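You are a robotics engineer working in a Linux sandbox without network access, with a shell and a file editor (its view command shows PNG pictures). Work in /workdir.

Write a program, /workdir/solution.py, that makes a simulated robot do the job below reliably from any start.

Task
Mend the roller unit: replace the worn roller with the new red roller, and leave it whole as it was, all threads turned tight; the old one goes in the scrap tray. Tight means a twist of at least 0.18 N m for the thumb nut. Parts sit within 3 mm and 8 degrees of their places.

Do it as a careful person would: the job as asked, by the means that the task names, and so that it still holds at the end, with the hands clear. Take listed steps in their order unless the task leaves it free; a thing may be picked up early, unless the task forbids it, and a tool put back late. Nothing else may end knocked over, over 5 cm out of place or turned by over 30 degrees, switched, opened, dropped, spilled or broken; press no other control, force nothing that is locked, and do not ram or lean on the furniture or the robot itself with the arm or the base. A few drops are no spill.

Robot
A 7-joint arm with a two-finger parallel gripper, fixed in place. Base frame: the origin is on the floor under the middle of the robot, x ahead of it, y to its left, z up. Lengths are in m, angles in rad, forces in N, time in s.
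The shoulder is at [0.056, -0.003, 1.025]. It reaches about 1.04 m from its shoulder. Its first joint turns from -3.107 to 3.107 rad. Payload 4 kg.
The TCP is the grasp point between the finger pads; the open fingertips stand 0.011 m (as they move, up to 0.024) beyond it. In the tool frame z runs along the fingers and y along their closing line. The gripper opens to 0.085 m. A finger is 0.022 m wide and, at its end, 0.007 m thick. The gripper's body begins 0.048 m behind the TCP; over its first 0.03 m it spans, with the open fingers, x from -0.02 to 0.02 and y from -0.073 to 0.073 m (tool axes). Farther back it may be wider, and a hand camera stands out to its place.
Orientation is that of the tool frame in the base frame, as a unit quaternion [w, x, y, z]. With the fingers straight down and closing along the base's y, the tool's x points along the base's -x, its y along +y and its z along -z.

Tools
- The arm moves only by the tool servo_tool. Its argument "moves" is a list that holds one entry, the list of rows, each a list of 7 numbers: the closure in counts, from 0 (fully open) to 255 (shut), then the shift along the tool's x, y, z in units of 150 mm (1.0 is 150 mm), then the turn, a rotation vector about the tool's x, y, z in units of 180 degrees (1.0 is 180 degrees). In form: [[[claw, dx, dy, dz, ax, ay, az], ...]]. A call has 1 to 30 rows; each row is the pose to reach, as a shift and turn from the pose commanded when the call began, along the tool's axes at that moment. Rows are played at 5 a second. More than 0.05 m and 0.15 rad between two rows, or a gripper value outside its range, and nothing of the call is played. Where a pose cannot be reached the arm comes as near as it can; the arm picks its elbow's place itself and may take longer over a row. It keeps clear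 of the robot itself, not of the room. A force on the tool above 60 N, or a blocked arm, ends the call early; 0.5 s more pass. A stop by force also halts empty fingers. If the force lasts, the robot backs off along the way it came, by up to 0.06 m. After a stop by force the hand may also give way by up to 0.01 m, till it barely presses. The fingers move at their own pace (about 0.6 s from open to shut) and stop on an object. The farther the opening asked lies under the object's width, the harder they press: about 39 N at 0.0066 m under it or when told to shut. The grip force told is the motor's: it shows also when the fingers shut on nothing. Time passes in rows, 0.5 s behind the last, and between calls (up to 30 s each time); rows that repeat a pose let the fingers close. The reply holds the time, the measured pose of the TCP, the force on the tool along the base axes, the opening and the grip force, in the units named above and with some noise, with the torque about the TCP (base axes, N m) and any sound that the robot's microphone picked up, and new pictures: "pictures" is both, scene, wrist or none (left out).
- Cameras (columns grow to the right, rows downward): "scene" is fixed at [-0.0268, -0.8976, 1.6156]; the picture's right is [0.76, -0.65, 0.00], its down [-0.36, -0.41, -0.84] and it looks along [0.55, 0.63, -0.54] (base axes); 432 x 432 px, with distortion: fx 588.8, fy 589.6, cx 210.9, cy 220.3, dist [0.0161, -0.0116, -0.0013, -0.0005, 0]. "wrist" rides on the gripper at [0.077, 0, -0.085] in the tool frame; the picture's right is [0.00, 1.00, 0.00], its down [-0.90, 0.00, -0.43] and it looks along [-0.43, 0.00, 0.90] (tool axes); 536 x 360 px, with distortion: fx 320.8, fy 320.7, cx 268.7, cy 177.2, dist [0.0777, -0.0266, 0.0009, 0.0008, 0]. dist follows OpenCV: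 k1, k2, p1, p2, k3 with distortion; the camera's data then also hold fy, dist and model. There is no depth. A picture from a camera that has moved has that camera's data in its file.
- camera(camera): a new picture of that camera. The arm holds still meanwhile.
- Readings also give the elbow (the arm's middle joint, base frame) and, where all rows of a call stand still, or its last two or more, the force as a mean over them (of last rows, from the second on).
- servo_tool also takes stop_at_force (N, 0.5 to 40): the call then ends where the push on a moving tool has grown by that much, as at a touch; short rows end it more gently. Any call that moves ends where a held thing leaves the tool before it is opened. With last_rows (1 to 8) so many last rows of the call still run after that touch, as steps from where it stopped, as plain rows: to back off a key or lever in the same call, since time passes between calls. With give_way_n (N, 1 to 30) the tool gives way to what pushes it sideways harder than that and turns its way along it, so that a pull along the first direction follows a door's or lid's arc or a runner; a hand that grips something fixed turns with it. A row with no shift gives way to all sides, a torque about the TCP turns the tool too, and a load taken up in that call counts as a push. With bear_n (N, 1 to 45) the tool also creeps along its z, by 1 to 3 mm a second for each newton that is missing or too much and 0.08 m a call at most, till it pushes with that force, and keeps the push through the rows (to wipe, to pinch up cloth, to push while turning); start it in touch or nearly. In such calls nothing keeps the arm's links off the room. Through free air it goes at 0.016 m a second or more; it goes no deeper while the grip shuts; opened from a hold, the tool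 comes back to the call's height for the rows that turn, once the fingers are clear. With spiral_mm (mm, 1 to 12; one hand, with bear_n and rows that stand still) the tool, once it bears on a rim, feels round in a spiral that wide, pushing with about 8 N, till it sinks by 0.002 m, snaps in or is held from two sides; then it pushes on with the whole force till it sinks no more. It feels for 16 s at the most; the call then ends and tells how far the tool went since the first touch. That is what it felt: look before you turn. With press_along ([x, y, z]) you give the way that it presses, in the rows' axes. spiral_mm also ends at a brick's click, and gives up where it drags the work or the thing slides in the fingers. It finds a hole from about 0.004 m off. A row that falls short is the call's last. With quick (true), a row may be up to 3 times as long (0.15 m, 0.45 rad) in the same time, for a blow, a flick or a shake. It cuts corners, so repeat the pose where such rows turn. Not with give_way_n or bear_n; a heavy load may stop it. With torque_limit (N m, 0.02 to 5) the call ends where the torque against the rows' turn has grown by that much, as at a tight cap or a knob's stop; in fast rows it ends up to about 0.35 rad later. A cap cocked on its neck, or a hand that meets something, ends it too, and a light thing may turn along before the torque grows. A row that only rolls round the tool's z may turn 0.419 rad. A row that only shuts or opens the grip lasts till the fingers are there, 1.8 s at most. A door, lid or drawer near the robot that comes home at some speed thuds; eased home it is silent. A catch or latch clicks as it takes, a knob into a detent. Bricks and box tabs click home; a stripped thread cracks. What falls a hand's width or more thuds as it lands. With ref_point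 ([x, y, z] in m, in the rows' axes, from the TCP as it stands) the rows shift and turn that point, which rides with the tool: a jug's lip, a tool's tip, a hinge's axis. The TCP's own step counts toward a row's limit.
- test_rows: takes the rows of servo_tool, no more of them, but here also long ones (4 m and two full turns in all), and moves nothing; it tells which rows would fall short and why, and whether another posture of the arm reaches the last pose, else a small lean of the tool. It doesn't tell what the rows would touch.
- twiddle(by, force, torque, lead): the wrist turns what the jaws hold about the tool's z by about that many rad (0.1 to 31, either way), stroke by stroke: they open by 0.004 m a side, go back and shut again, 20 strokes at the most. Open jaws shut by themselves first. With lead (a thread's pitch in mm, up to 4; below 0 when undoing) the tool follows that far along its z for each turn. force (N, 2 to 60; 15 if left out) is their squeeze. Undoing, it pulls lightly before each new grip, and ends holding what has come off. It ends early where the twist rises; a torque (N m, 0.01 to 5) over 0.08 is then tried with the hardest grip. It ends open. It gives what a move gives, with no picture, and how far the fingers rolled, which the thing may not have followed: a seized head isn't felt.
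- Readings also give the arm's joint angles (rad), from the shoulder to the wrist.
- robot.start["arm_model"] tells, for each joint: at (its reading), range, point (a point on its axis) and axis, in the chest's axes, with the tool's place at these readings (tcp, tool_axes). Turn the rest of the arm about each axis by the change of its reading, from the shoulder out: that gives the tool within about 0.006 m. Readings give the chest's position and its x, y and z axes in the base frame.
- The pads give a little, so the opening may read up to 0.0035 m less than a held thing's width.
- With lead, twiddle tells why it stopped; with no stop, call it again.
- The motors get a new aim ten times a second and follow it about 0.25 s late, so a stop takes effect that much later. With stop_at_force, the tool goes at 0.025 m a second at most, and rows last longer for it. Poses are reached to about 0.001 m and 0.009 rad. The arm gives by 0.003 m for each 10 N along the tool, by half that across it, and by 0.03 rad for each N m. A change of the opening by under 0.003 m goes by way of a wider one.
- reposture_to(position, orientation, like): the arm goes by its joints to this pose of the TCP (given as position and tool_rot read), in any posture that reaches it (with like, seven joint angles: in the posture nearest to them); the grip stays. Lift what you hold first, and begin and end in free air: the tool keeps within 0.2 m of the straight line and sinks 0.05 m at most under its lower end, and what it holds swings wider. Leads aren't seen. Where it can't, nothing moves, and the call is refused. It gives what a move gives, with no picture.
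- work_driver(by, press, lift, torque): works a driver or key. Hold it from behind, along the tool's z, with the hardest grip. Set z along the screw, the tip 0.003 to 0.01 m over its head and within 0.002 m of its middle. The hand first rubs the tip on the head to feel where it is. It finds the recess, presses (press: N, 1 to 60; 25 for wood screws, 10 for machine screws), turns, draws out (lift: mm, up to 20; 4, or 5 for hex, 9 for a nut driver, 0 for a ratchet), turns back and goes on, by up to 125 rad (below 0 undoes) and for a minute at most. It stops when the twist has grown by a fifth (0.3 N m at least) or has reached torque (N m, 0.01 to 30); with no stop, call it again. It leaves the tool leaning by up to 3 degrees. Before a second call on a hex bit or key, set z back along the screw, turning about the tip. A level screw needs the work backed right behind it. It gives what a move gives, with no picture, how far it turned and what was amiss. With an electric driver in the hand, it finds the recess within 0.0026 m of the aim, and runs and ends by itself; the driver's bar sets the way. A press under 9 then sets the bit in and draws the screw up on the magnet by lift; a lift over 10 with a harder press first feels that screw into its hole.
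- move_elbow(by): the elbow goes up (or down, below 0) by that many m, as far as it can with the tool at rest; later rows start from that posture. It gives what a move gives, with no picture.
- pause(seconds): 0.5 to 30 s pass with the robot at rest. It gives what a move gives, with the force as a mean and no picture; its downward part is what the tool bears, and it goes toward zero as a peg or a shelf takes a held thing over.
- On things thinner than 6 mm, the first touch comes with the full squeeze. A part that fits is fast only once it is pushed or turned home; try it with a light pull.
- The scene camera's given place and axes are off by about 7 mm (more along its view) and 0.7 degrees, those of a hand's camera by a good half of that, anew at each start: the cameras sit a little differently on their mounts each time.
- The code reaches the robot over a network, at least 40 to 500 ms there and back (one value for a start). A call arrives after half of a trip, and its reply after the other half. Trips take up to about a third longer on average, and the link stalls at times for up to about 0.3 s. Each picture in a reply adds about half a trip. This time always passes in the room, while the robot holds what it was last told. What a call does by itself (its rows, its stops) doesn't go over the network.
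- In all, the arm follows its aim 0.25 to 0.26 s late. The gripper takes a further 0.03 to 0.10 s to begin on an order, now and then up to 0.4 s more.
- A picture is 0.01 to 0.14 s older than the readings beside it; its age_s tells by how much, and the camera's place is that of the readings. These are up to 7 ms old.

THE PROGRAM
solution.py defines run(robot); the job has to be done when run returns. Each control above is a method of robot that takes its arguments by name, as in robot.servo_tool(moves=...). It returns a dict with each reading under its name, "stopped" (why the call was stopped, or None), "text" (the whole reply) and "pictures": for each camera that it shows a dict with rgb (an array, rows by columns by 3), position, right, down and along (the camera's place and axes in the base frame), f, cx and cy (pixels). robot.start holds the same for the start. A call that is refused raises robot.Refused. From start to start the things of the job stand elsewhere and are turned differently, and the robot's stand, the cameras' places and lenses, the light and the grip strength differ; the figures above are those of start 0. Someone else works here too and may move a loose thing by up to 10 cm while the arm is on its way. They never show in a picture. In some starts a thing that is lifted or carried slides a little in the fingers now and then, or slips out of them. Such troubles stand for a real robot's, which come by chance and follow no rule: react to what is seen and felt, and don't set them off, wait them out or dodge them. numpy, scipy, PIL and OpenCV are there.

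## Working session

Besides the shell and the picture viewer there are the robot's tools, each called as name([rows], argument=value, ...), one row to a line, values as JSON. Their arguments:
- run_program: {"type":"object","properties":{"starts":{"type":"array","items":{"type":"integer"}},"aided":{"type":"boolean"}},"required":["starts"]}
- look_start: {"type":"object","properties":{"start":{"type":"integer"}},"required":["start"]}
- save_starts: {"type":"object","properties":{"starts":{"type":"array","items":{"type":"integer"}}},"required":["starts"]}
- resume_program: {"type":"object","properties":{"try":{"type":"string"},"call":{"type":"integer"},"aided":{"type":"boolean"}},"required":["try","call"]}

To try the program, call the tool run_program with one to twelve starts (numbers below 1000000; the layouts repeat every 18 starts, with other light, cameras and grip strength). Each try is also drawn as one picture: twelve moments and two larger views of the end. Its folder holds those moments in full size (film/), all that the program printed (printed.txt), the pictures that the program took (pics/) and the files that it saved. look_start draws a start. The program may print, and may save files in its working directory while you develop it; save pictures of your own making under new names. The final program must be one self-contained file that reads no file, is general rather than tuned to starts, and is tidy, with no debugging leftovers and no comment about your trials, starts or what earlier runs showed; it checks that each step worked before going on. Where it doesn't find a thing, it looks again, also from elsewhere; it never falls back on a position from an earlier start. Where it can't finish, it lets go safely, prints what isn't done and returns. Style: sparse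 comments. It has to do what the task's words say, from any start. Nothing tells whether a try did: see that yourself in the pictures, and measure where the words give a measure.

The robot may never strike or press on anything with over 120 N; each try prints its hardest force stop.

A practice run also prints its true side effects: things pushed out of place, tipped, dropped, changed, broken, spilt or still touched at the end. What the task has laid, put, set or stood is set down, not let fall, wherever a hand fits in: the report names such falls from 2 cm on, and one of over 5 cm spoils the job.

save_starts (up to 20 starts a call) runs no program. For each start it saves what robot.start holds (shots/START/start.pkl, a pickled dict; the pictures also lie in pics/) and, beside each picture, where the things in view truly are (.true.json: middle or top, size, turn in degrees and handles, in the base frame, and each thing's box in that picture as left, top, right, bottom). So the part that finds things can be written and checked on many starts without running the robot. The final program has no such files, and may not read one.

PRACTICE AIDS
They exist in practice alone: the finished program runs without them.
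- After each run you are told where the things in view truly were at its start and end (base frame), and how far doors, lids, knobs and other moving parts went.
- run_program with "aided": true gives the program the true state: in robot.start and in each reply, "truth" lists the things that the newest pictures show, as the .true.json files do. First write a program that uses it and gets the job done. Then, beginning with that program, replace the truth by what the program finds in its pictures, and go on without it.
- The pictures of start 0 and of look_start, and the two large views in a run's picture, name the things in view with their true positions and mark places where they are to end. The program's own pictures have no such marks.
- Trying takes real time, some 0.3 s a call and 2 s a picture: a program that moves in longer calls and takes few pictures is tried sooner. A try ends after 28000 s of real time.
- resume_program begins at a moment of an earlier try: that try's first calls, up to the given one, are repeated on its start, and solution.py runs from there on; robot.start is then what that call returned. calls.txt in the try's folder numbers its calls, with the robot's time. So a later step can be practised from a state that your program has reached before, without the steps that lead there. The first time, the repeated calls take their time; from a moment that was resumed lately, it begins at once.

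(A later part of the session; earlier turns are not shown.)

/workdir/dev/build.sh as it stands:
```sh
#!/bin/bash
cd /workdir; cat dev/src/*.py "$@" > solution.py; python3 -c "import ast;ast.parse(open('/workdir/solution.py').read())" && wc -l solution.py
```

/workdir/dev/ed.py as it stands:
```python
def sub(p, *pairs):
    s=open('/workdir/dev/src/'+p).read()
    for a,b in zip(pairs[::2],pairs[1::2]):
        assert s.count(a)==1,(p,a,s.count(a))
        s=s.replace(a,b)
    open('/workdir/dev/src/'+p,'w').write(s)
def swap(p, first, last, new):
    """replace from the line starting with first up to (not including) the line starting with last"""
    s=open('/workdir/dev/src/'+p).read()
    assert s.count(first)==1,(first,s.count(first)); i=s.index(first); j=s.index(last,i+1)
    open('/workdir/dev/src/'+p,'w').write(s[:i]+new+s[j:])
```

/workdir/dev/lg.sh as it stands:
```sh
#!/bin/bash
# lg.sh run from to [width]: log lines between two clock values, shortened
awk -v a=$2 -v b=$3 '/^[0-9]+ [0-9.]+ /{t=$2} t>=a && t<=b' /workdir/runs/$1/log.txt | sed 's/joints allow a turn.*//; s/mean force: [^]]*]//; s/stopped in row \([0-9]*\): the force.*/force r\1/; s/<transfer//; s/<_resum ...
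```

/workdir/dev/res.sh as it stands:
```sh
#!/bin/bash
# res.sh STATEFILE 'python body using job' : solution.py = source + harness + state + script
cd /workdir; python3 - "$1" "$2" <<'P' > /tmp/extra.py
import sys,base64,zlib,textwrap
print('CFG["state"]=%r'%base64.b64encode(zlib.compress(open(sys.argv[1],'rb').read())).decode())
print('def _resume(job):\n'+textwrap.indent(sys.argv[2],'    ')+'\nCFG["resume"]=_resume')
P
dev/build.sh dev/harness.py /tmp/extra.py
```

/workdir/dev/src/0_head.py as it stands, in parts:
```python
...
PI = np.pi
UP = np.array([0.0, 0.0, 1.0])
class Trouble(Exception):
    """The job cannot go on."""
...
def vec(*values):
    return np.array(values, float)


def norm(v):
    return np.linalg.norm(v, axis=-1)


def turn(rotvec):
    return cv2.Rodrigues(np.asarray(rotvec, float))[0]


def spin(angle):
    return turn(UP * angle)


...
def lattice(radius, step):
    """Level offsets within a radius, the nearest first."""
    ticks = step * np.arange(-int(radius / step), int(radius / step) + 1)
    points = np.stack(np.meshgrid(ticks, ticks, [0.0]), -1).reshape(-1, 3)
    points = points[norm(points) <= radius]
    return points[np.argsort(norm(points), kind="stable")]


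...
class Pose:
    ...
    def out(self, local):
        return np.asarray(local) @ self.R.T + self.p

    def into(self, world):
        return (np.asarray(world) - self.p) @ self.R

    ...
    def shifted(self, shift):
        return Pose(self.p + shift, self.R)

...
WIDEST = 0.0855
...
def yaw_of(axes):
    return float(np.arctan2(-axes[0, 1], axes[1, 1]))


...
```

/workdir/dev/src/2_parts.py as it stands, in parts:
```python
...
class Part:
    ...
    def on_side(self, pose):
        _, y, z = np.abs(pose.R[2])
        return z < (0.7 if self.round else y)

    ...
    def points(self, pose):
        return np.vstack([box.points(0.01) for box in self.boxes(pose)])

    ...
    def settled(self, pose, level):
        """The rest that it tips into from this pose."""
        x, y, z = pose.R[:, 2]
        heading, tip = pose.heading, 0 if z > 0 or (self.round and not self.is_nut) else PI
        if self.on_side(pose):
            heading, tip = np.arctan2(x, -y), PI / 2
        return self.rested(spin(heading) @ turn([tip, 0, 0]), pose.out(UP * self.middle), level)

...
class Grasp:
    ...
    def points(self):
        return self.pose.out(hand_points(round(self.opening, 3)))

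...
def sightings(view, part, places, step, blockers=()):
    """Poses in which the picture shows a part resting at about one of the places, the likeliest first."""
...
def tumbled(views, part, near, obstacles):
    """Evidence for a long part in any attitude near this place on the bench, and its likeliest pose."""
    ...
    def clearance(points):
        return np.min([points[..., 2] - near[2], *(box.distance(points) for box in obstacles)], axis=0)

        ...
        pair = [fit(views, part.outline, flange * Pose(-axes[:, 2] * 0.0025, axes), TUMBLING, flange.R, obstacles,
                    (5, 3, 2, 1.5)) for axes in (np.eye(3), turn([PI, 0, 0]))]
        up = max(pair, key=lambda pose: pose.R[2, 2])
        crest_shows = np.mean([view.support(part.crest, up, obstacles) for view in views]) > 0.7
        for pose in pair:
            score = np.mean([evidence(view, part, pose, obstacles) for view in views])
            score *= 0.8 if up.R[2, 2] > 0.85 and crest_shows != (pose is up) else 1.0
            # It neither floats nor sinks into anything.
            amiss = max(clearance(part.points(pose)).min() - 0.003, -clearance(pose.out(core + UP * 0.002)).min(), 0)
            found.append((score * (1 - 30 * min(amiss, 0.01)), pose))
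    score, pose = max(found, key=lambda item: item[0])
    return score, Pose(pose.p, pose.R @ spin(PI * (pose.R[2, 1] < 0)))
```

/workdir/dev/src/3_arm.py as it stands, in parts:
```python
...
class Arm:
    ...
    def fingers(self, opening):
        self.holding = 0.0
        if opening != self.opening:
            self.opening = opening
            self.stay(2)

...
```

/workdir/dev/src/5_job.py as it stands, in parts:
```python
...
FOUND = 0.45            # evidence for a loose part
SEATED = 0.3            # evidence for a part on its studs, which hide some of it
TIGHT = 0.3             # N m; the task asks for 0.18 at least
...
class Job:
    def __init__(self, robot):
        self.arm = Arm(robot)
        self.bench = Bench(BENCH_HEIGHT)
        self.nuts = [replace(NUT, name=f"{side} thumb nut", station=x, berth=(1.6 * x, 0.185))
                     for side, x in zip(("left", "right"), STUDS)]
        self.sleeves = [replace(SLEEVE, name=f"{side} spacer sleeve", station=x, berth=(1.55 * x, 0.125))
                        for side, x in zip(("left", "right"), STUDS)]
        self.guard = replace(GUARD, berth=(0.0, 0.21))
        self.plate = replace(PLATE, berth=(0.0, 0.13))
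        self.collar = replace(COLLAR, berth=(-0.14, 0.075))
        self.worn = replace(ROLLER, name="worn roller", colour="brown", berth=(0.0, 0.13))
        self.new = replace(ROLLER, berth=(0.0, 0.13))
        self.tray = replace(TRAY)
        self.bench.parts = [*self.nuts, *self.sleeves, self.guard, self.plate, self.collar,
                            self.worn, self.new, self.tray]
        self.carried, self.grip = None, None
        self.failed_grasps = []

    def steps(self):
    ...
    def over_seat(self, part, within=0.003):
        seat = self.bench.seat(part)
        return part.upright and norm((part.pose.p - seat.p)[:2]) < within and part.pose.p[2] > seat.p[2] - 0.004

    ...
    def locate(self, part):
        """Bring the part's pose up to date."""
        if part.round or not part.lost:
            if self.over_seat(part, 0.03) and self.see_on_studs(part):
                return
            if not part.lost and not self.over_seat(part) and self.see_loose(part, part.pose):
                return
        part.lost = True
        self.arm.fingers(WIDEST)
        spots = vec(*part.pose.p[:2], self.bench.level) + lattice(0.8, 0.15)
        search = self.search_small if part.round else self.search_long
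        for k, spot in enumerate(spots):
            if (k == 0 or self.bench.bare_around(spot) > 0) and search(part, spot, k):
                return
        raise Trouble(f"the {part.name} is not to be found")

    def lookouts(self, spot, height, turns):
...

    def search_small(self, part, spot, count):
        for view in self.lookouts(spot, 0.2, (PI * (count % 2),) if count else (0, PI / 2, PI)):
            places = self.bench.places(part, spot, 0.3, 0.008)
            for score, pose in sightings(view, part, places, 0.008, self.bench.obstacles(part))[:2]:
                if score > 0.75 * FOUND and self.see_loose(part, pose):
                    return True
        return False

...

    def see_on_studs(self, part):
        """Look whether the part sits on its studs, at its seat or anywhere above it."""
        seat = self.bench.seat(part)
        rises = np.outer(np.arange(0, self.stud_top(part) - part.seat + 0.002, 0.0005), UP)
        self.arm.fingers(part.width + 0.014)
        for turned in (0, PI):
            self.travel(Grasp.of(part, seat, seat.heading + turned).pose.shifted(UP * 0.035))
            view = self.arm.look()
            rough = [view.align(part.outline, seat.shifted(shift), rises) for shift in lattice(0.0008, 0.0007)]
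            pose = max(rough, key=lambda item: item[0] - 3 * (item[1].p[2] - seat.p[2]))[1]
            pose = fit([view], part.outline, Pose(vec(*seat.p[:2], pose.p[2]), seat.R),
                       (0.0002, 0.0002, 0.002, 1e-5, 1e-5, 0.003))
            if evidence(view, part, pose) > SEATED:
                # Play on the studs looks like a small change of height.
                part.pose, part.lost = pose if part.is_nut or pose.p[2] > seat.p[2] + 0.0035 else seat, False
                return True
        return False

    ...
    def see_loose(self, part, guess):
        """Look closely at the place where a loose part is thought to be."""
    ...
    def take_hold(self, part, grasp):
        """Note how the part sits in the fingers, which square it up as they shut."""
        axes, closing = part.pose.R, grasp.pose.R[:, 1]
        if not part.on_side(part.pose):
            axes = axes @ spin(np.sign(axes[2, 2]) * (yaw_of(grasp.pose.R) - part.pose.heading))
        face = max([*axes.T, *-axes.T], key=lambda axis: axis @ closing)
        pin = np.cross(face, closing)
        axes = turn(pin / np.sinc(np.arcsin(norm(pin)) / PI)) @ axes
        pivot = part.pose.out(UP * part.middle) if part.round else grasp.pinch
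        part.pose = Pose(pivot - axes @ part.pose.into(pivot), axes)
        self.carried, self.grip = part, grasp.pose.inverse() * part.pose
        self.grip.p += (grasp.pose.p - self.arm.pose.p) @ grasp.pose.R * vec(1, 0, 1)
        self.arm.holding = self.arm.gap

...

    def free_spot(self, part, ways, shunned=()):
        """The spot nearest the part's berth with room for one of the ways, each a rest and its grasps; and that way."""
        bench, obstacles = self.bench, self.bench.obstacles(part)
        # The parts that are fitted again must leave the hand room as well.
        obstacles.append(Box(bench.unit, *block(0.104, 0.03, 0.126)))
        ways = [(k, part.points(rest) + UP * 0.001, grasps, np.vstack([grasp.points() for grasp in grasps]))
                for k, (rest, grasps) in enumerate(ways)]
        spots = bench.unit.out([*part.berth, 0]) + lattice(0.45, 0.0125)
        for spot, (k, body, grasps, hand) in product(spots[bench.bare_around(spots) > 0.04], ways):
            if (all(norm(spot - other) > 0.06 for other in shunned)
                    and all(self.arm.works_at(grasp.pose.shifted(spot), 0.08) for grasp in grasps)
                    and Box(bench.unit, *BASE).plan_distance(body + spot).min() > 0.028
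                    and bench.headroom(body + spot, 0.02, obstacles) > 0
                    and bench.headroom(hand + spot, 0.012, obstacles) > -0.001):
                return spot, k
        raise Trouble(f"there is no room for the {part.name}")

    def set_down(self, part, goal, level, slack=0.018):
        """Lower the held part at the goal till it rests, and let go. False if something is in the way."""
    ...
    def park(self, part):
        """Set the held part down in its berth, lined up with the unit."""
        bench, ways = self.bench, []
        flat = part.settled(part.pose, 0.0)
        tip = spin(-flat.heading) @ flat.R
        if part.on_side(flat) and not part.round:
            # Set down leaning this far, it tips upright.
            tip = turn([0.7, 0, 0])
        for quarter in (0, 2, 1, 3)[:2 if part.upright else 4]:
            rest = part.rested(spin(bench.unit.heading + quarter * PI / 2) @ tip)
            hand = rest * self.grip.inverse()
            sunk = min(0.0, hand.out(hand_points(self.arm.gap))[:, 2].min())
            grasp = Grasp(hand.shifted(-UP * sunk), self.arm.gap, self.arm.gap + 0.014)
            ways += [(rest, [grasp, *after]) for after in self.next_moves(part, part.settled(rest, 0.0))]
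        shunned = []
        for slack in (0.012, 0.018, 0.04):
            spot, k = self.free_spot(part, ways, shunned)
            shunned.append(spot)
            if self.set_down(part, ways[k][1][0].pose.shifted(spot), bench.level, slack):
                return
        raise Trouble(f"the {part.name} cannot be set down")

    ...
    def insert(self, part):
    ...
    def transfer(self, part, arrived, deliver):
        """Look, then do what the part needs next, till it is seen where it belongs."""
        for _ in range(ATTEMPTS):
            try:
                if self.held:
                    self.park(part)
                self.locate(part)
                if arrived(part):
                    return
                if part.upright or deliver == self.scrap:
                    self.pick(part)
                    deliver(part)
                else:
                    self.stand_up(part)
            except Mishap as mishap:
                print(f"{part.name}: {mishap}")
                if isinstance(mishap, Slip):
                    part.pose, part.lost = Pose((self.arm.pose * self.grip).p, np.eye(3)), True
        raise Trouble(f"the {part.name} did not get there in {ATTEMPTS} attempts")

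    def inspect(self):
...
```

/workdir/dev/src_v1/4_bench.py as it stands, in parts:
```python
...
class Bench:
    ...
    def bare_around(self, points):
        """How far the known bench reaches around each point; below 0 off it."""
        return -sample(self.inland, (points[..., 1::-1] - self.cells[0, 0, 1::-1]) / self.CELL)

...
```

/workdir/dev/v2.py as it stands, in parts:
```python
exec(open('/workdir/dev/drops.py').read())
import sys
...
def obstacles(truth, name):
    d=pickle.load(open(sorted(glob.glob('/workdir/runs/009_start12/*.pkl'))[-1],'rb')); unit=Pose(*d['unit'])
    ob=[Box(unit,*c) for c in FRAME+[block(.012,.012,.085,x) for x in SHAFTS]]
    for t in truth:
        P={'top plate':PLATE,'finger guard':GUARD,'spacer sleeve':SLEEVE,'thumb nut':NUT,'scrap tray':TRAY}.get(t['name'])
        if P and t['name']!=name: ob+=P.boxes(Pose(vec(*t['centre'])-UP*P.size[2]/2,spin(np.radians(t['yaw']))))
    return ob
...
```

```bash
cd /workdir; cat dev/ed.py; cat > /tmp/e.py <<'E'
import sys; sys.path.insert(0,'/workdir/dev')
from ed import *
J='/workdir/dev/src/5_job.py'; P='/workdir/dev/src/2_parts.py'
sub(J,'''        axes, closing = part.pose.R, grasp.pose.R[:, 1]
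        if not part.on_side(part.pose):
            axes = axes @ spin(np.sign(axes[2, 2]) * (yaw_of(grasp.pose.R) - part.pose.heading))
        face = max([*axes.T, *-axes.T], key=lambda axis: axis @ closing)
        pin = np.cross(face, closing)
        axes = turn(pin / np.sinc(np.arcsin(norm(pin)) / PI)) @ axes
        pivot = part.pose.out(UP * part.middle) if part.round else grasp.pinch
        part.pose = Pose(pivot - axes @ part.pose.into(pivot), axes)
''','''        pose, closing = part.pose, grasp.pose.R[:, 1]
        if not part.on_side(pose):
            pose = Pose(pose.p, pose.R @ spin(np.sign(pose.R[2, 2]) * (yaw_of(grasp.pose.R) - pose.heading)))
        face = max([*pose.R.T, *-pose.R.T], key=lambda axis: axis @ closing)
        pin = np.cross(face, closing)
        axes = turn(pin / np.sinc(np.arcsin(norm(pin)) / PI)) @ pose.R
        pivot = pose.out(UP * part.middle) if part.round else grasp.pinch
        part.pose = Pose(pivot - axes @ pose.into(pivot), axes)
''')
sub(J,'''        if part.round or not part.lost:
            if self.over_seat(part, 0.03) and self.see_on_studs(part):
                return
            if not part.lost and not self.over_seat(part) and self.see_loose(part, part.pose):
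                return
        part.lost = True
        self.arm.fingers(WIDEST)
        spots = vec(*part.pose.p[:2], self.bench.level) + lattice(0.8, 0.15)
        search = self.search_small if part.round else self.search_long
        for k, spot in enumerate(spots):
            if (k == 0 or self.bench.bare_around(spot) > 0) and search(part, spot, k):
                return
        raise Trouble(f"the {part.name} is not to be found")
''','''        if part.round or (part.upright and not part.lost):
            if self.over_seat(part, 0.03) and self.see_on_studs(part):
                return
            if not part.lost and not self.over_seat(part) and self.see_loose(part, part.pose):
                return
        part.lost = True
        self.arm.fingers(WIDEST)
        first, *others = vec(*part.pose.p[:2], self.bench.level) + lattice(0.8, 0.15)
        spots = [first] + [spot for spot in others if self.bench.bare_around(spot) > 0]
        if not (self.search_small if part.round else self.search_long)(part, spots):
            raise Trouble(f"the {part.name} is not to be found")
''')
swap(J,'    def search_small(','    def see_on_studs(','''    def search_small(self, part, spots):
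        for k, spot in enumerate(spots):
            for view in self.lookouts(spot, 0.2, (PI * (k % 2),) if k else (0, PI / 2, PI)):
                places = self.bench.places(part, spot, 0.3, 0.008)
                for score, pose in sightings(view, part, places, 0.008, self.bench.obstacles(part))[:2]:
                    if score > 0.75 * FOUND and self.see_loose(part, pose):
                        return True
        return False

    def search_long(self, part, spots):
        """The farther the search has gone, the less it takes to be convinced."""
        bench, turns, found = self.bench, [0, PI / 2, PI], []
        for k, spot in enumerate(spots):
            for _ in range(2):
                views = list(self.lookouts(spot, 0.22, turns))
                turns.reverse()
                if len(views) < 2:
                    break
                found.append(tumbled(views, part, spot, bench.obstacles(part)))
                score, pose = found[-1]
                if not 0.75 * FOUND < score < SURE or norm((pose.p - spot)[:2]) < 0.04:
                    break
                spot = vec(*pose.p[:2], bench.level)
            score, pose = max(found, key=lambda item: item[0], default=(0.0, None))
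            if score >= max(SURE - 0.025 * k, 0.55):
                if abs(pose.R[2, 2]) > 0.999:
                    underside = pose.p[2] - part.settled(pose, 0.0).p[2]
                    pose = part.settled(pose, bench.level if underside < bench.level + 0.003 else underside)
                part.pose = pose
                if not self.over_seat(part) or self.see_on_studs(part):
                    part.lost = False
                    return True
                found.clear()
        return False

''')
sub(J,'''SEATED = 0.3 ''','''SURE = 0.8              # evidence for a long part that has tumbled
SEATED = 0.3 ''')
sub(J,'''        shunned = []
        for slack in (0.012, 0.018, 0.04):
            spot, k = self.free_spot(part, ways, shunned)
            shunned.append(spot)
            if self.set_down(part, ways[k][1][0].pose.shifted(spot), bench.level, slack):
                return
''','''        for slack in (0.012, 0.018, 0.04):
            spot, k = self.free_spot(part, ways)
            self.failed_spots.append(spot)
            if self.set_down(part, ways[k][1][0].pose.shifted(spot), bench.level, slack):
                return self.failed_spots.clear()
''')
sub(J,'def free_spot(self, part, ways, shunned=()):','def free_spot(self, part, ways):','for other in shunned)','for other in self.failed_spots)')
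sub(J,'        self.failed_grasps = []\n','        self.failed_grasps, self.failed_spots = [], []\n')
sub(J,'''                    part.pose, part.lost = Pose((self.arm.pose * self.grip).p, np.eye(3)), True
''','''                    part.pose, part.lost = Pose((self.arm.pose * self.grip).p, np.eye(3)), True
                    self.failed_spots.clear()
''')
sub(P,'''            amiss = max(clearance(part.points(pose)).min() - 0.003, -clearance(pose.out(core + UP * 0.002)).min(), 0)
''','''            amiss = max(abs(clearance(part.points(pose)).min()) - 0.003, 0)
''')
E
python3 /tmp/e.py; sed -n '/def search_long/,/def see_on_studs/p' dev/src/5_job.py | tail -5; cat dev/drops.py dev/v2.py; cat dev/mk2.sh
```

```text
def sub(p, *pairs):
    s=open('/workdir/dev/src/'+p).read()
    for a,b in zip(pairs[::2],pairs[1::2]):
        assert s.count(a)==1,(p,a,s.count(a))
        s=s.replace(a,b)
    open('/workdir/dev/src/'+p,'w').write(s)
def swap(p, first, last, new):
    """replace from the line starting with first up to (not including) the line starting with last"""
    s=open('/workdir/dev/src/'+p).read()
    assert s.count(first)==1,(first,s.count(first)); i=s.index(first); j=s.index(last,i+1)
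    open('/workdir/dev/src/'+p,'w').write(s[:i]+new+s[j:])
                return not self.over_seat(part) or self.see_on_studs(part)
            count += 1
        return False

    def see_on_studs(self, part):
exec(open('/workdir/dev/tools.py').read())
EYE12=Pose(*pickle.load(open(sorted(glob.glob('/workdir/runs/009_start12/*.pkl'))[-1],'rb'))['eye'])
def drop(n): return [load(f,EYE12) for f in sorted(glob.glob('/workdir/runs/%03d_start12/d*.pkl'%n))]
exec(open('/workdir/dev/drops.py').read())
import sys
def world(call):
    f=sorted(glob.glob('/workdir/runs/009_start12/*.pkl'))
    return f
def obstacles(truth, name):
    d=pickle.load(open(sorted(glob.glob('/workdir/runs/009_start12/*.pkl'))[-1],'rb')); unit=Pose(*d['unit'])
    ob=[Box(unit,*c) for c in FRAME+[block(.012,.012,.085,x) for x in SHAFTS]]
    for t in truth:
        P={'top plate':PLATE,'finger guard':GUARD,'spacer sleeve':SLEEVE,'thumb nut':NUT,'scrap tray':TRAY}.get(t['name'])
        if P and t['name']!=name: ob+=P.boxes(Pose(vec(*t['centre'])-UP*P.size[2]/2,spin(np.radians(t['yaw']))))
    return ob
ims=[]
for n in [int(a) for a in sys.argv[1:]]:
    vs=drop(n); name='top plate' if n<15 else 'finger guard'; P=PLATE if n<15 else GUARD
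    tr={(t['name'],tuple(t.get('centre') or ())):t for v in vs for t in v.truth}.values()
    t=[t for t in tr if t['name']==name][0]; t0=time.time()
    s,pose=tumbled(vs,P,vec(*vs[1].tool.p[:2],.74),obstacles(tr,name))
    print(n,'%.2f'%s,np.round(pose.out(UP*P.size[2]/2),4),'tilt %.0f head %.0f'%(np.degrees(np.arccos(pose.R[2,2])),np.degrees(pose.heading)),'| true',t['centre'],t['tilt'],t['yaw'],'%.1fs'%(time.time()-t0))
    ims+=[overlay(v,[(P.outline,pose)],sc=1) for v in vs]
sheet(ims,3)
#!/bin/bash
cd /workdir; export OMP_NUM_THREADS=1; a=$1; n=$2; shift; shift
(timeout 560 python3 dev/mock2.py $a $((a+n)) "$@" > /tmp/m1.txt 2>&1) & (timeout 560 python3 dev/mock2.py $((a+n)) $((a+2*n)) "$@" > /tmp/m2.txt 2>&1); wait; cat /tmp/m1.txt /tmp/m2.txt | cut -c1-230Traceback (most recent call last):
  File "/tmp/e.py", line 4, in <module>
    sub(J,'''        axes, closing = part.pose.R, grasp.pose.R[:, 1]
    ~~~^^^^^^^^^^^^^^^^^^^^^^^^^^^^^^^^^^^^^^^^^^^^^^^^^^^^^^^^^^^^^
            if not part.on_side(part.pose):
            ^^^^^^^^^^^^^^^^^^^^^^^^^^^^^^^
    ...<13 lines>...
            part.pose = Pose(pivot - axes @ pose.into(pivot), axes)
            ^^^^^^^^^^^^^^^^^^^^^^^^^^^^^^^^^^^^^^^^^^^^^^^^^^^^^^^
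    ''')
    ^^^^
  File "/workdir/dev/ed.py", line 2, in sub
    s=open('/workdir/dev/src/'+p).read()
      ~~~~^^^^^^^^^^^^^^^^^^^^^^^
FileNotFoundError: [Errno 2] No such file or directory: '/workdir/dev/src//workdir/dev/src/5_job.py'
```

```bash
cd /workdir; sed -i "s#J='/workdir/dev/src/5_job.py'; P='/workdir/dev/src/2_parts.py'#J='5_job.py'; P='2_parts.py'#" /tmp/e.py; python3 /tmp/e.py; export OMP_NUM_THREADS=1; (python3 dev/v2.py 10 11 12 13 14 > /tmp/o1 2>&1 &  python3 dev/v2.py 15 16 17 18 > /tmp/o2 2>&1; wait); cat /tmp/o1 /tmp/o2; for r in 10 11 12 13 14 15 16 17 18; do echo $r $(tail -1 runs/0${r}_start12/calls.txt | cut -c1-100); done
```

```text
10 0.97 [ 0.5927 -0.0658  0.7526] tilt 173 head 94 | true [0.593, -0.066, 0.752] 174 -86.0 13.1s
11 0.98 [ 0.5643 -0.0948  0.75  ] tilt 179 head 110 | true [0.564, -0.095, 0.748] 180 -70.0 12.5s
12 0.94 [ 0.5167 -0.0756  0.7502] tilt 178 head 65 | true [0.517, -0.076, 0.748] 180 -115.0 12.6s
13 0.87 [ 0.6597 -0.1003  0.8352] tilt 1 head -90 | true [0.66, -0.1, 0.834] 0 -90.0 18.7s
14 0.97 [ 0.5643 -0.0947  0.75  ] tilt 179 head 110 | true [0.564, -0.095, 0.748] 180 -70.0 13.2s
15 0.93 [ 0.6597 -0.1002  0.8555] tilt 0 head -90 | true [0.66, -0.1, 0.855] 0 -90.0 17.3s
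16 0.91 [ 0.5545 -0.0806  0.7523] tilt 120 head 72 | true [0.555, -0.08, 0.752] 119 -108.0 16.8s
17 0.87 [ 0.6422 -0.0999  0.8504] tilt 63 head -90 | true [0.642, -0.1, 0.851] 63 -90.0 18.1s
18 0.98 [ 0.5714 -0.1007  0.751 ] tilt 179 head 94 | true [0.571, -0.101, 0.75] 180 -86.0 14.2s
10 204 590.5 s servo_tool
11 204 590.5 s servo_tool
12 204 590.5 s servo_tool
13 204 590.5 s servo_tool
14 204 590.5 s servo_tool
15 156 483.7 s servo_tool
16 156 483.4 s servo_tool
17 156 483.5 s servo_tool
18 156 483.6 s servo_tool
```

```bash
cd /workdir; dev/res.sh /tmp/s12_guard.st 'p = job.guard
p.pose, p.lost = Pose(job.arm.pose.p, np.eye(3)), True
job.transfer(p, job.is_aside, job.park); print("parked")'
```

```text
1791 solution.py
```

resume_program(try="018_start12", call=156, aided=true)

```text
start 12: the program ran to its end; ended at 645 s after 47 calls; force stops 0; side effects: none; picture: runs/020_start12/film.png
truly, at the start (base frame, m): red roller middle [0.771, 0.023, 0.765], turned 121.0 degrees; knurled roller middle [0.66, -0.1, 0.791], turned -90.0 degrees; guide roller middle [0.66, -0.144, 0.791], turned -90.0 degrees; top plate middle [0.66, -0.1, 0.834], turned -90.0 degrees; finger guard middle [0.66, -0.1, 0.855], turned -90.0 degrees; thumb nut middle [0.66, -0.012, 0.857], turned -90.0 degrees; thumb nut middle [0.66, -0.188, 0.857], turned -90.0 degrees; worn roller middle [0.66, -0.056, 0.791], turned -90.0 degrees; unit scrap top [0.729, 0.267, 0.744], turned -84.0 degrees
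truly, at the end (base frame, m): red roller middle [0.771, 0.023, 0.765], turned 121.0 degrees; knurled roller middle [0.66, -0.1, 0.791], turned -90.0 degrees; guide roller middle [0.66, -0.144, 0.791], turned -90.0 degrees; top plate middle [0.66, -0.1, 0.834], turned -90.0 degrees; finger guard middle [0.475, -0.083, 0.75], turned 90.0 degrees; spacer sleeve middle [0.66, -0.012, 0.838], turned -90.0 degrees; spacer sleeve middle [0.66, -0.188, 0.838], turned -90.0 degrees; thumb nut middle [0.476, 0.04, 0.748], turned 91.0 degrees; thumb nut middle [0.475, -0.24, 0.748], turned -53.0 degrees; worn roller middle [0.66, -0.056, 0.791], turned -90.0 degrees; unit scrap top [0.729, 0.267, 0.744], turned -84.0 degrees
645 parked
clock 645 calls 47 pics 9
```

```bash
cd /workdir; dev/lg.sh 020_start12 0 1e9 230 | grep -v "lookouts"; grep PIC runs/020_start12/log.txt | grep -o "PIC [^ ]*\|finger guard [^;]*" | paste - - 
```

```text
1 485.2 fingers<locate 2  [0.6309, -0.0989, 0.9598] yaw -1.569 tilt 0.007 J[-0.6 0.9 -0.9 1.1 0.7 1.4 1.3] F [0.5, 0.5, 0.2] gap 0.0849 0.1 
     ev tumbled finger guard 0.98 [ 0.5714 -0.1009  0.7508] h 1.639 tilt 178
9 522.0 fingers<close_on<pick<stand_up 2  [0.6314, -0.0985, 0.9589] yaw -1.568 tilt 0.003 J[-0.6 0.9 -0.9 1.1 0.7 1.5 1.3] F [0.3, -0.4, -1.1] gap 0.0402 0.0 
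10 528.0 travel<close_on<pick<stand_up 24  [0.5781, -0.0431, 0.8367] yaw 2.187 tilt 0.004 J[-0.2 0.7 -0.3 1.5 0.2 0.9 -1.0] F [0.3, 0.0, -0.9] gap 0.0402 0.1 
11 530.2 travel<close_on<pick<stand_up 6  [0.5664, -0.0318, 0.8267] yaw 1.643 tilt 0.004 J[-0.1 0.7 -0.1 1.6 0.1 0.8 -1.5] F [-0.5, -0.8, 0.0] gap 0.0402 0.0 
12 534.0 feel<close_on<pick<stand_up 14 {'saf': 6} [0.5668, -0.0308, 0.7732] yaw 1.634 tilt 0.002 J[-0.1 0.8 -0.1 1.6 0.1 0.7 -1.5] F [0.6, 0.2, 0.2] gap 0.0402 0.0 
13 535.1 settle<close_on<pick<stand_up 1  [0.5662, -0.0312, 0.7717] yaw 1.634 tilt 0.003 J[-0.1 0.8 -0.1 1.6 0.1 0.7 -1.5] F [-1.7, 0.4, 0.3] gap 0.0402 0.1 
14 536.7 fingers<close_on<pick<stand_up 2  [0.5663, -0.0312, 0.7721] yaw 1.643 tilt 0.002 J[-0.1 0.8 -0.1 1.6 0.1 0.7 -1.5] F [1.1, 1.2, -1.1] gap 0.0335 39.6 
15 538.9 feel<lift<pick<stand_up 6 {'saf': 8} [0.5669, -0.0304, 0.7932] yaw 1.643 tilt 0.002 J[-0.1 0.8 -0.1 1.6 0.1 0.8 -1.5] F [-0.3, -0.3, -0.2] gap 0.0335 39.9 
16 541.8 travel<set_down<park<stand_up 8  [0.4741, -0.0315, 0.8293] yaw 1.572 tilt 0.002 J[-0.2 0.6 -0.1 1.9 0.1 0.7 -1.6] F [-0.7, 1.2, -0.2] gap 0.0335 40.4 
17 545.1 feel<lower<set_down<park<stand_up 12 {'saf': 4} [0.4748, -0.0305, 0.7825] yaw 1.572 tilt 0.004 J[-0.1 0.7 -0.1 1.9 0.1 0.6 -1.6] F [0.7, -0.3, -1.2] gap 0.0335 40.2 
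18 548.0 feel<lower<set_down<park<stand_up 13 {'saf': 3} [0.475, -0.0305, 0.7725] yaw 1.572 tilt 0.003 J[-0.1 0.7 -0.1 2.0 0.1 0.5 -1.6] F [-0.3, 0.3, 0.2] gap 0.0335 39.8 STOP force r10
19 549.6 fingers<let_go<set_down<park<stand_up 2  [0.4751, -0.0305, 0.7725] yaw 1.572 tilt 0.003 J[-0.1 0.7 -0.1 2.0 0.1 0.5 -1.6] F [-0.7, -0.4, 0.3] gap 0.0456 0.1 
20 551.8 feel<let_go<set_down<park<stand_up 6 {'saf': 20} [0.4748, -0.0299, 0.7967] yaw 1.572 tilt 0.003 J[-0.1 0.6 -0.1 1.9 0.1 0.6 -1.6] F [-0.1, -1.2, -0.6] gap 0.0456 0.1 
21 553.6 fingers<locate 2  [0.475, -0.0299, 0.797] yaw 1.572 tilt 0.003 J[-0.1 0.6 -0.1 1.9 0.1 0.6 -1.6] F [-0.3, -0.4, 0.0] gap 0.0852 0.0 
     ev tumbled finger guard 0.98 [ 0.4749 -0.1     0.7514] h 1.572 tilt 179
28 585.3 fingers<close_on<stand_up 2  [0.4748, -0.1001, 0.9597] yaw -1.568 tilt 0.004 J[-0.8 0.5 -0.8 1.7 0.4 1.1 1.4] F [0.5, 0.8, 0.5] gap 0.0485 0.1 
29 588.5 travel<close_on<stand_up 11  [0.4757, -0.1952, 0.8193] yaw -1.571 tilt 0.964 J[-1.2 1.3 -0.9 1.2 0.1 1.5 2.1] F [-0.4, 0.3, 0.6] gap 0.0485 0.1 
30 592.1 feel<close_on<stand_up 13 {'saf': 6} [0.4753, -0.1956, 0.7681] yaw -1.571 tilt 0.961 J[-1.2 1.4 -0.9 1.1 0.2 1.5 2.1] F [-0.3, 0.3, -0.5] gap 0.0485 0.0 
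31 594.2 fingers<close_on<stand_up 2  [0.4752, -0.1955, 0.7682] yaw -1.571 tilt 0.961 J[-1.2 1.4 -0.9 1.1 0.2 1.5 2.1] F [0.2, -0.1, -0.5] gap 0.0341 39.5 
32 596.4 feel<lift<stand_up 6 {'saf': 8} [0.4749, -0.1957, 0.7886] yaw -1.571 tilt 0.960 J[-1.2 1.4 -0.9 1.2 0.1 1.5 2.1] F [0.4, -0.3, -0.3] gap 0.0341 39.3 
33 602.1 stand_up 23  [0.4745, -0.095, 0.9425] yaw -1.566 tilt 1.134 J[0.1 0.8 -0.4 1.8 1.1 1.6 0.4] F [0.9, 0.5, -0.5] gap 0.0341 39.4 
34 603.9 feel<lower<stand_up 4 {'saf': 4} [0.4745, -0.0949, 0.928] yaw -1.565 tilt 1.132 J[0.1 0.8 -0.4 1.8 1.1 1.6 0.4] F [-0.3, -0.9, -0.9] gap 0.0341 39.8 
35 607.7 feel<lower<stand_up 14 {'saf': 3} [0.4741, -0.0942, 0.9076] yaw -1.565 tilt 1.132 J[0.2 0.9 -0.4 1.8 1.2 1.6 0.3] F [-0.3, 0.2, 0.5] gap 0.0341 39.7 
36 613.5 stand_up 24 {'saf': 15} [0.4758, -0.0157, 0.8354] yaw -1.574 tilt 0.468 J[-0.1 0.7 -0.7 1.9 1.0 1.2 0.5] F [-0.3, 0.2, 1.6] gap 0.0341 39.2 
37 617.7 stand_up 16 {'saf': 15} [0.4747, 0.0042, 0.7665] yaw -1.571 tilt 0.003 J[-0.5 0.9 -0.8 1.9 0.9 0.8 0.7] F [0.3, -0.1, 1.0] gap 0.0334 39.6 
38 619.3 fingers<let_go<stand_up 2  [0.4748, 0.005, 0.7662] yaw -1.571 tilt 0.006 J[-0.5 0.9 -0.8 1.9 0.9 0.8 0.7] F [0.3, 0.2, -0.5] gap 0.0448 0.1 
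39 621.5 feel<let_go<stand_up 6 {'saf': 20} [0.4757, 0.0062, 0.7932] yaw -1.571 tilt 0.006 J[-0.6 0.8 -0.9 1.9 0.9 0.8 0.8] F [0.3, 0.7, -0.4] gap 0.0448 0.0 
40 623.3 fingers<locate 2  [0.4745, 0.006, 0.7935] yaw -1.571 tilt 0.010 J[-0.6 0.8 -0.9 1.9 0.9 0.8 0.8] F [0.6, -0.4, 0.1] gap 0.085 0.0 
     ev tumbled finger guard 0.95 [ 0.4746 -0.0826  0.751 ] h -1.567 tilt 0
## 645 call 47 parked
PIC 001_lookouts	finger guard [0.571, -0.101, 0.75] y-86.0 t180
PIC 002_lookouts	finger guard [0.571, -0.101, 0.75] y-86.0 t180
PIC 003_lookouts	finger guard [0.571, -0.101, 0.75] y-86.0 t180
PIC 004_lookouts	PIC 005_lookouts
PIC 006_lookouts	PIC 007_lookouts
finger guard [0.475, -0.083, 0.75] y90.0 t0	PIC 008_lookouts
finger guard [0.475, -0.083, 0.75] y90.0 t0	PIC 009_lookouts
finger guard [0.475, -0.083, 0.75] y90.0 t0	
```

View /workdir/runs/020_start12/film.png

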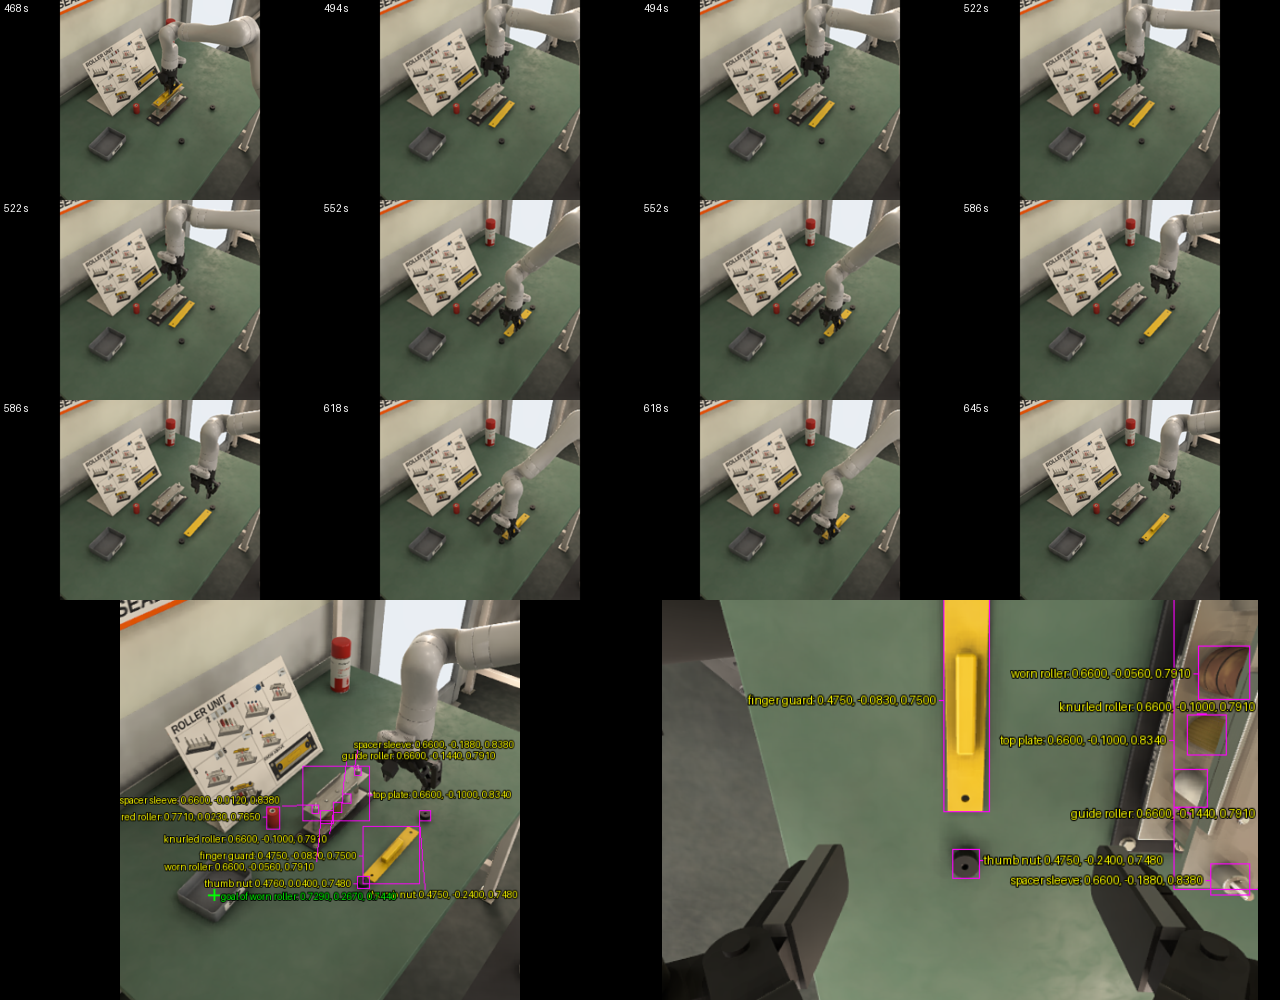

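resume_program(try="016_start12", call=156, aided=true)

```text
start 12: the program ran to its end; ended at 908 s after 138 calls; force stops 0; side effects: none; picture: runs/021_start12/film.png
truly, at the start (base frame, m): red roller middle [0.771, 0.023, 0.765], turned 121.0 degrees; knurled roller middle [0.66, -0.1, 0.791], turned -90.0 degrees; guide roller middle [0.66, -0.144, 0.791], turned -90.0 degrees; top plate middle [0.66, -0.1, 0.834], turned -90.0 degrees; finger guard middle [0.66, -0.1, 0.855], turned -90.0 degrees; thumb nut middle [0.66, -0.012, 0.857], turned -90.0 degrees; thumb nut middle [0.66, -0.188, 0.857], turned -90.0 degrees; worn roller middle [0.66, -0.056, 0.791], turned -90.0 degrees; unit scrap top [0.729, 0.267, 0.744], turned -84.0 degrees
truly, at the end (base frame, m): red roller middle [0.771, 0.023, 0.765], turned 121.0 degrees; knurled roller middle [0.66, -0.1, 0.791], turned -90.0 degrees; guide roller middle [0.66, -0.144, 0.791], turned -90.0 degrees; thrust collar middle [0.66, -0.144, 0.82], turned -90.0 degrees; top plate middle [0.668, -0.097, 0.85], turned -86.0 degrees; finger guard middle [0.605, -0.1, 0.756], turned -103.0 degrees; spacer sleeve middle [0.66, -0.012, 0.842], turned -86.0 degrees; spacer sleeve middle [0.685, -0.178, 0.862], turned -86.0 degrees; thumb nut middle [0.476, 0.04, 0.748], turned 91.0 degrees; thumb nut middle [0.475, -0.24, 0.748], turned -53.0 degrees; worn roller middle [0.66, -0.056, 0.791], turned -90.0 degrees; unit scrap top [0.729, 0.267, 0.744], turned -84.0 degrees; roller unit leaflet middle [0.945, -0.082, 0.873], turned -89.0 degrees
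542 finger guard: the fingers did not close on it
586 finger guard: the fingers did not close on it
625 finger guard: the fingers did not close on it
676 finger guard: the fingers did not close on it
681 finger guard: the arm falls short
724 finger guard: the fingers did not close on it
769 finger guard: the fingers did not close on it
809 finger guard: the fingers did not close on it
817 finger guard: the arm falls short
858 finger guard: the fingers did not close on it
863 finger guard: the arm falls short
908 finger guard: the fingers did not close on it
Traceback (most recent call last):
  File "solution.py", line 1781, in run
    if "resume" in CFG: CFG["resume"](load_state(robot, pickle.loads(zlib.decompress(base64.b64decode(CFG["state"])))))
                        ~~~~~~~~~~~~~^^^^^^^^^^^^^^^^^^^^^^^^^^^^^^^^^^^^^^^^^^^^^^^^^^^^^^^^^^^^^^^^^^^^^^^^^^^^^^^^^^
  File "solution.py", line 1790, in _resume
    job.transfer(p, job.is_aside, job.park); print("parked")
    ~~~~~~~~~~~~^^^^^^^^^^^^^^^^^^^^^^^^^^^
  File "solution.py", line 1662, in transfer
    raise Trouble(f"the {part.name} did not get there in {ATTEMPTS} attempts")
<run_path>.Trouble: the finger guard did not get there in 12 attempts

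clock 908 calls 138 pics 27
```

resume_program(try="017_start12", call=156, aided=true)

```text
start 12: the program ran to its end; ended at 614 s after 39 calls; force stops 0; side effects: none; picture: runs/022_start12/film.png
truly, at the start (base frame, m): red roller middle [0.771, 0.023, 0.765], turned 121.0 degrees; knurled roller middle [0.66, -0.1, 0.791], turned -90.0 degrees; guide roller middle [0.66, -0.144, 0.791], turned -90.0 degrees; top plate middle [0.66, -0.1, 0.834], turned -90.0 degrees; finger guard middle [0.66, -0.1, 0.855], turned -90.0 degrees; thumb nut middle [0.66, -0.012, 0.857], turned -90.0 degrees; thumb nut middle [0.66, -0.188, 0.857], turned -90.0 degrees; worn roller middle [0.66, -0.056, 0.791], turned -90.0 degrees; unit scrap top [0.729, 0.267, 0.744], turned -84.0 degrees
truly, at the end (base frame, m): red roller middle [0.771, 0.023, 0.765], turned 121.0 degrees; knurled roller middle [0.66, -0.1, 0.791], turned -90.0 degrees; guide roller middle [0.66, -0.144, 0.791], turned -90.0 degrees; top plate middle [0.66, -0.1, 0.834], turned -90.0 degrees; finger guard middle [0.45, -0.097, 0.75], turned 180.0 degrees; spacer sleeve middle [0.661, -0.012, 0.838], turned -90.0 degrees; spacer sleeve middle [0.661, -0.188, 0.838], turned -90.0 degrees; thumb nut middle [0.476, 0.04, 0.748], turned 91.0 degrees; thumb nut middle [0.475, -0.24, 0.748], turned -53.0 degrees; worn roller middle [0.66, -0.056, 0.791], turned -90.0 degrees; unit scrap top [0.729, 0.267, 0.744], turned -84.0 degrees
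534 finger guard: the fingers did not close on it
613 parked
clock 613 calls 39 pics 9
```

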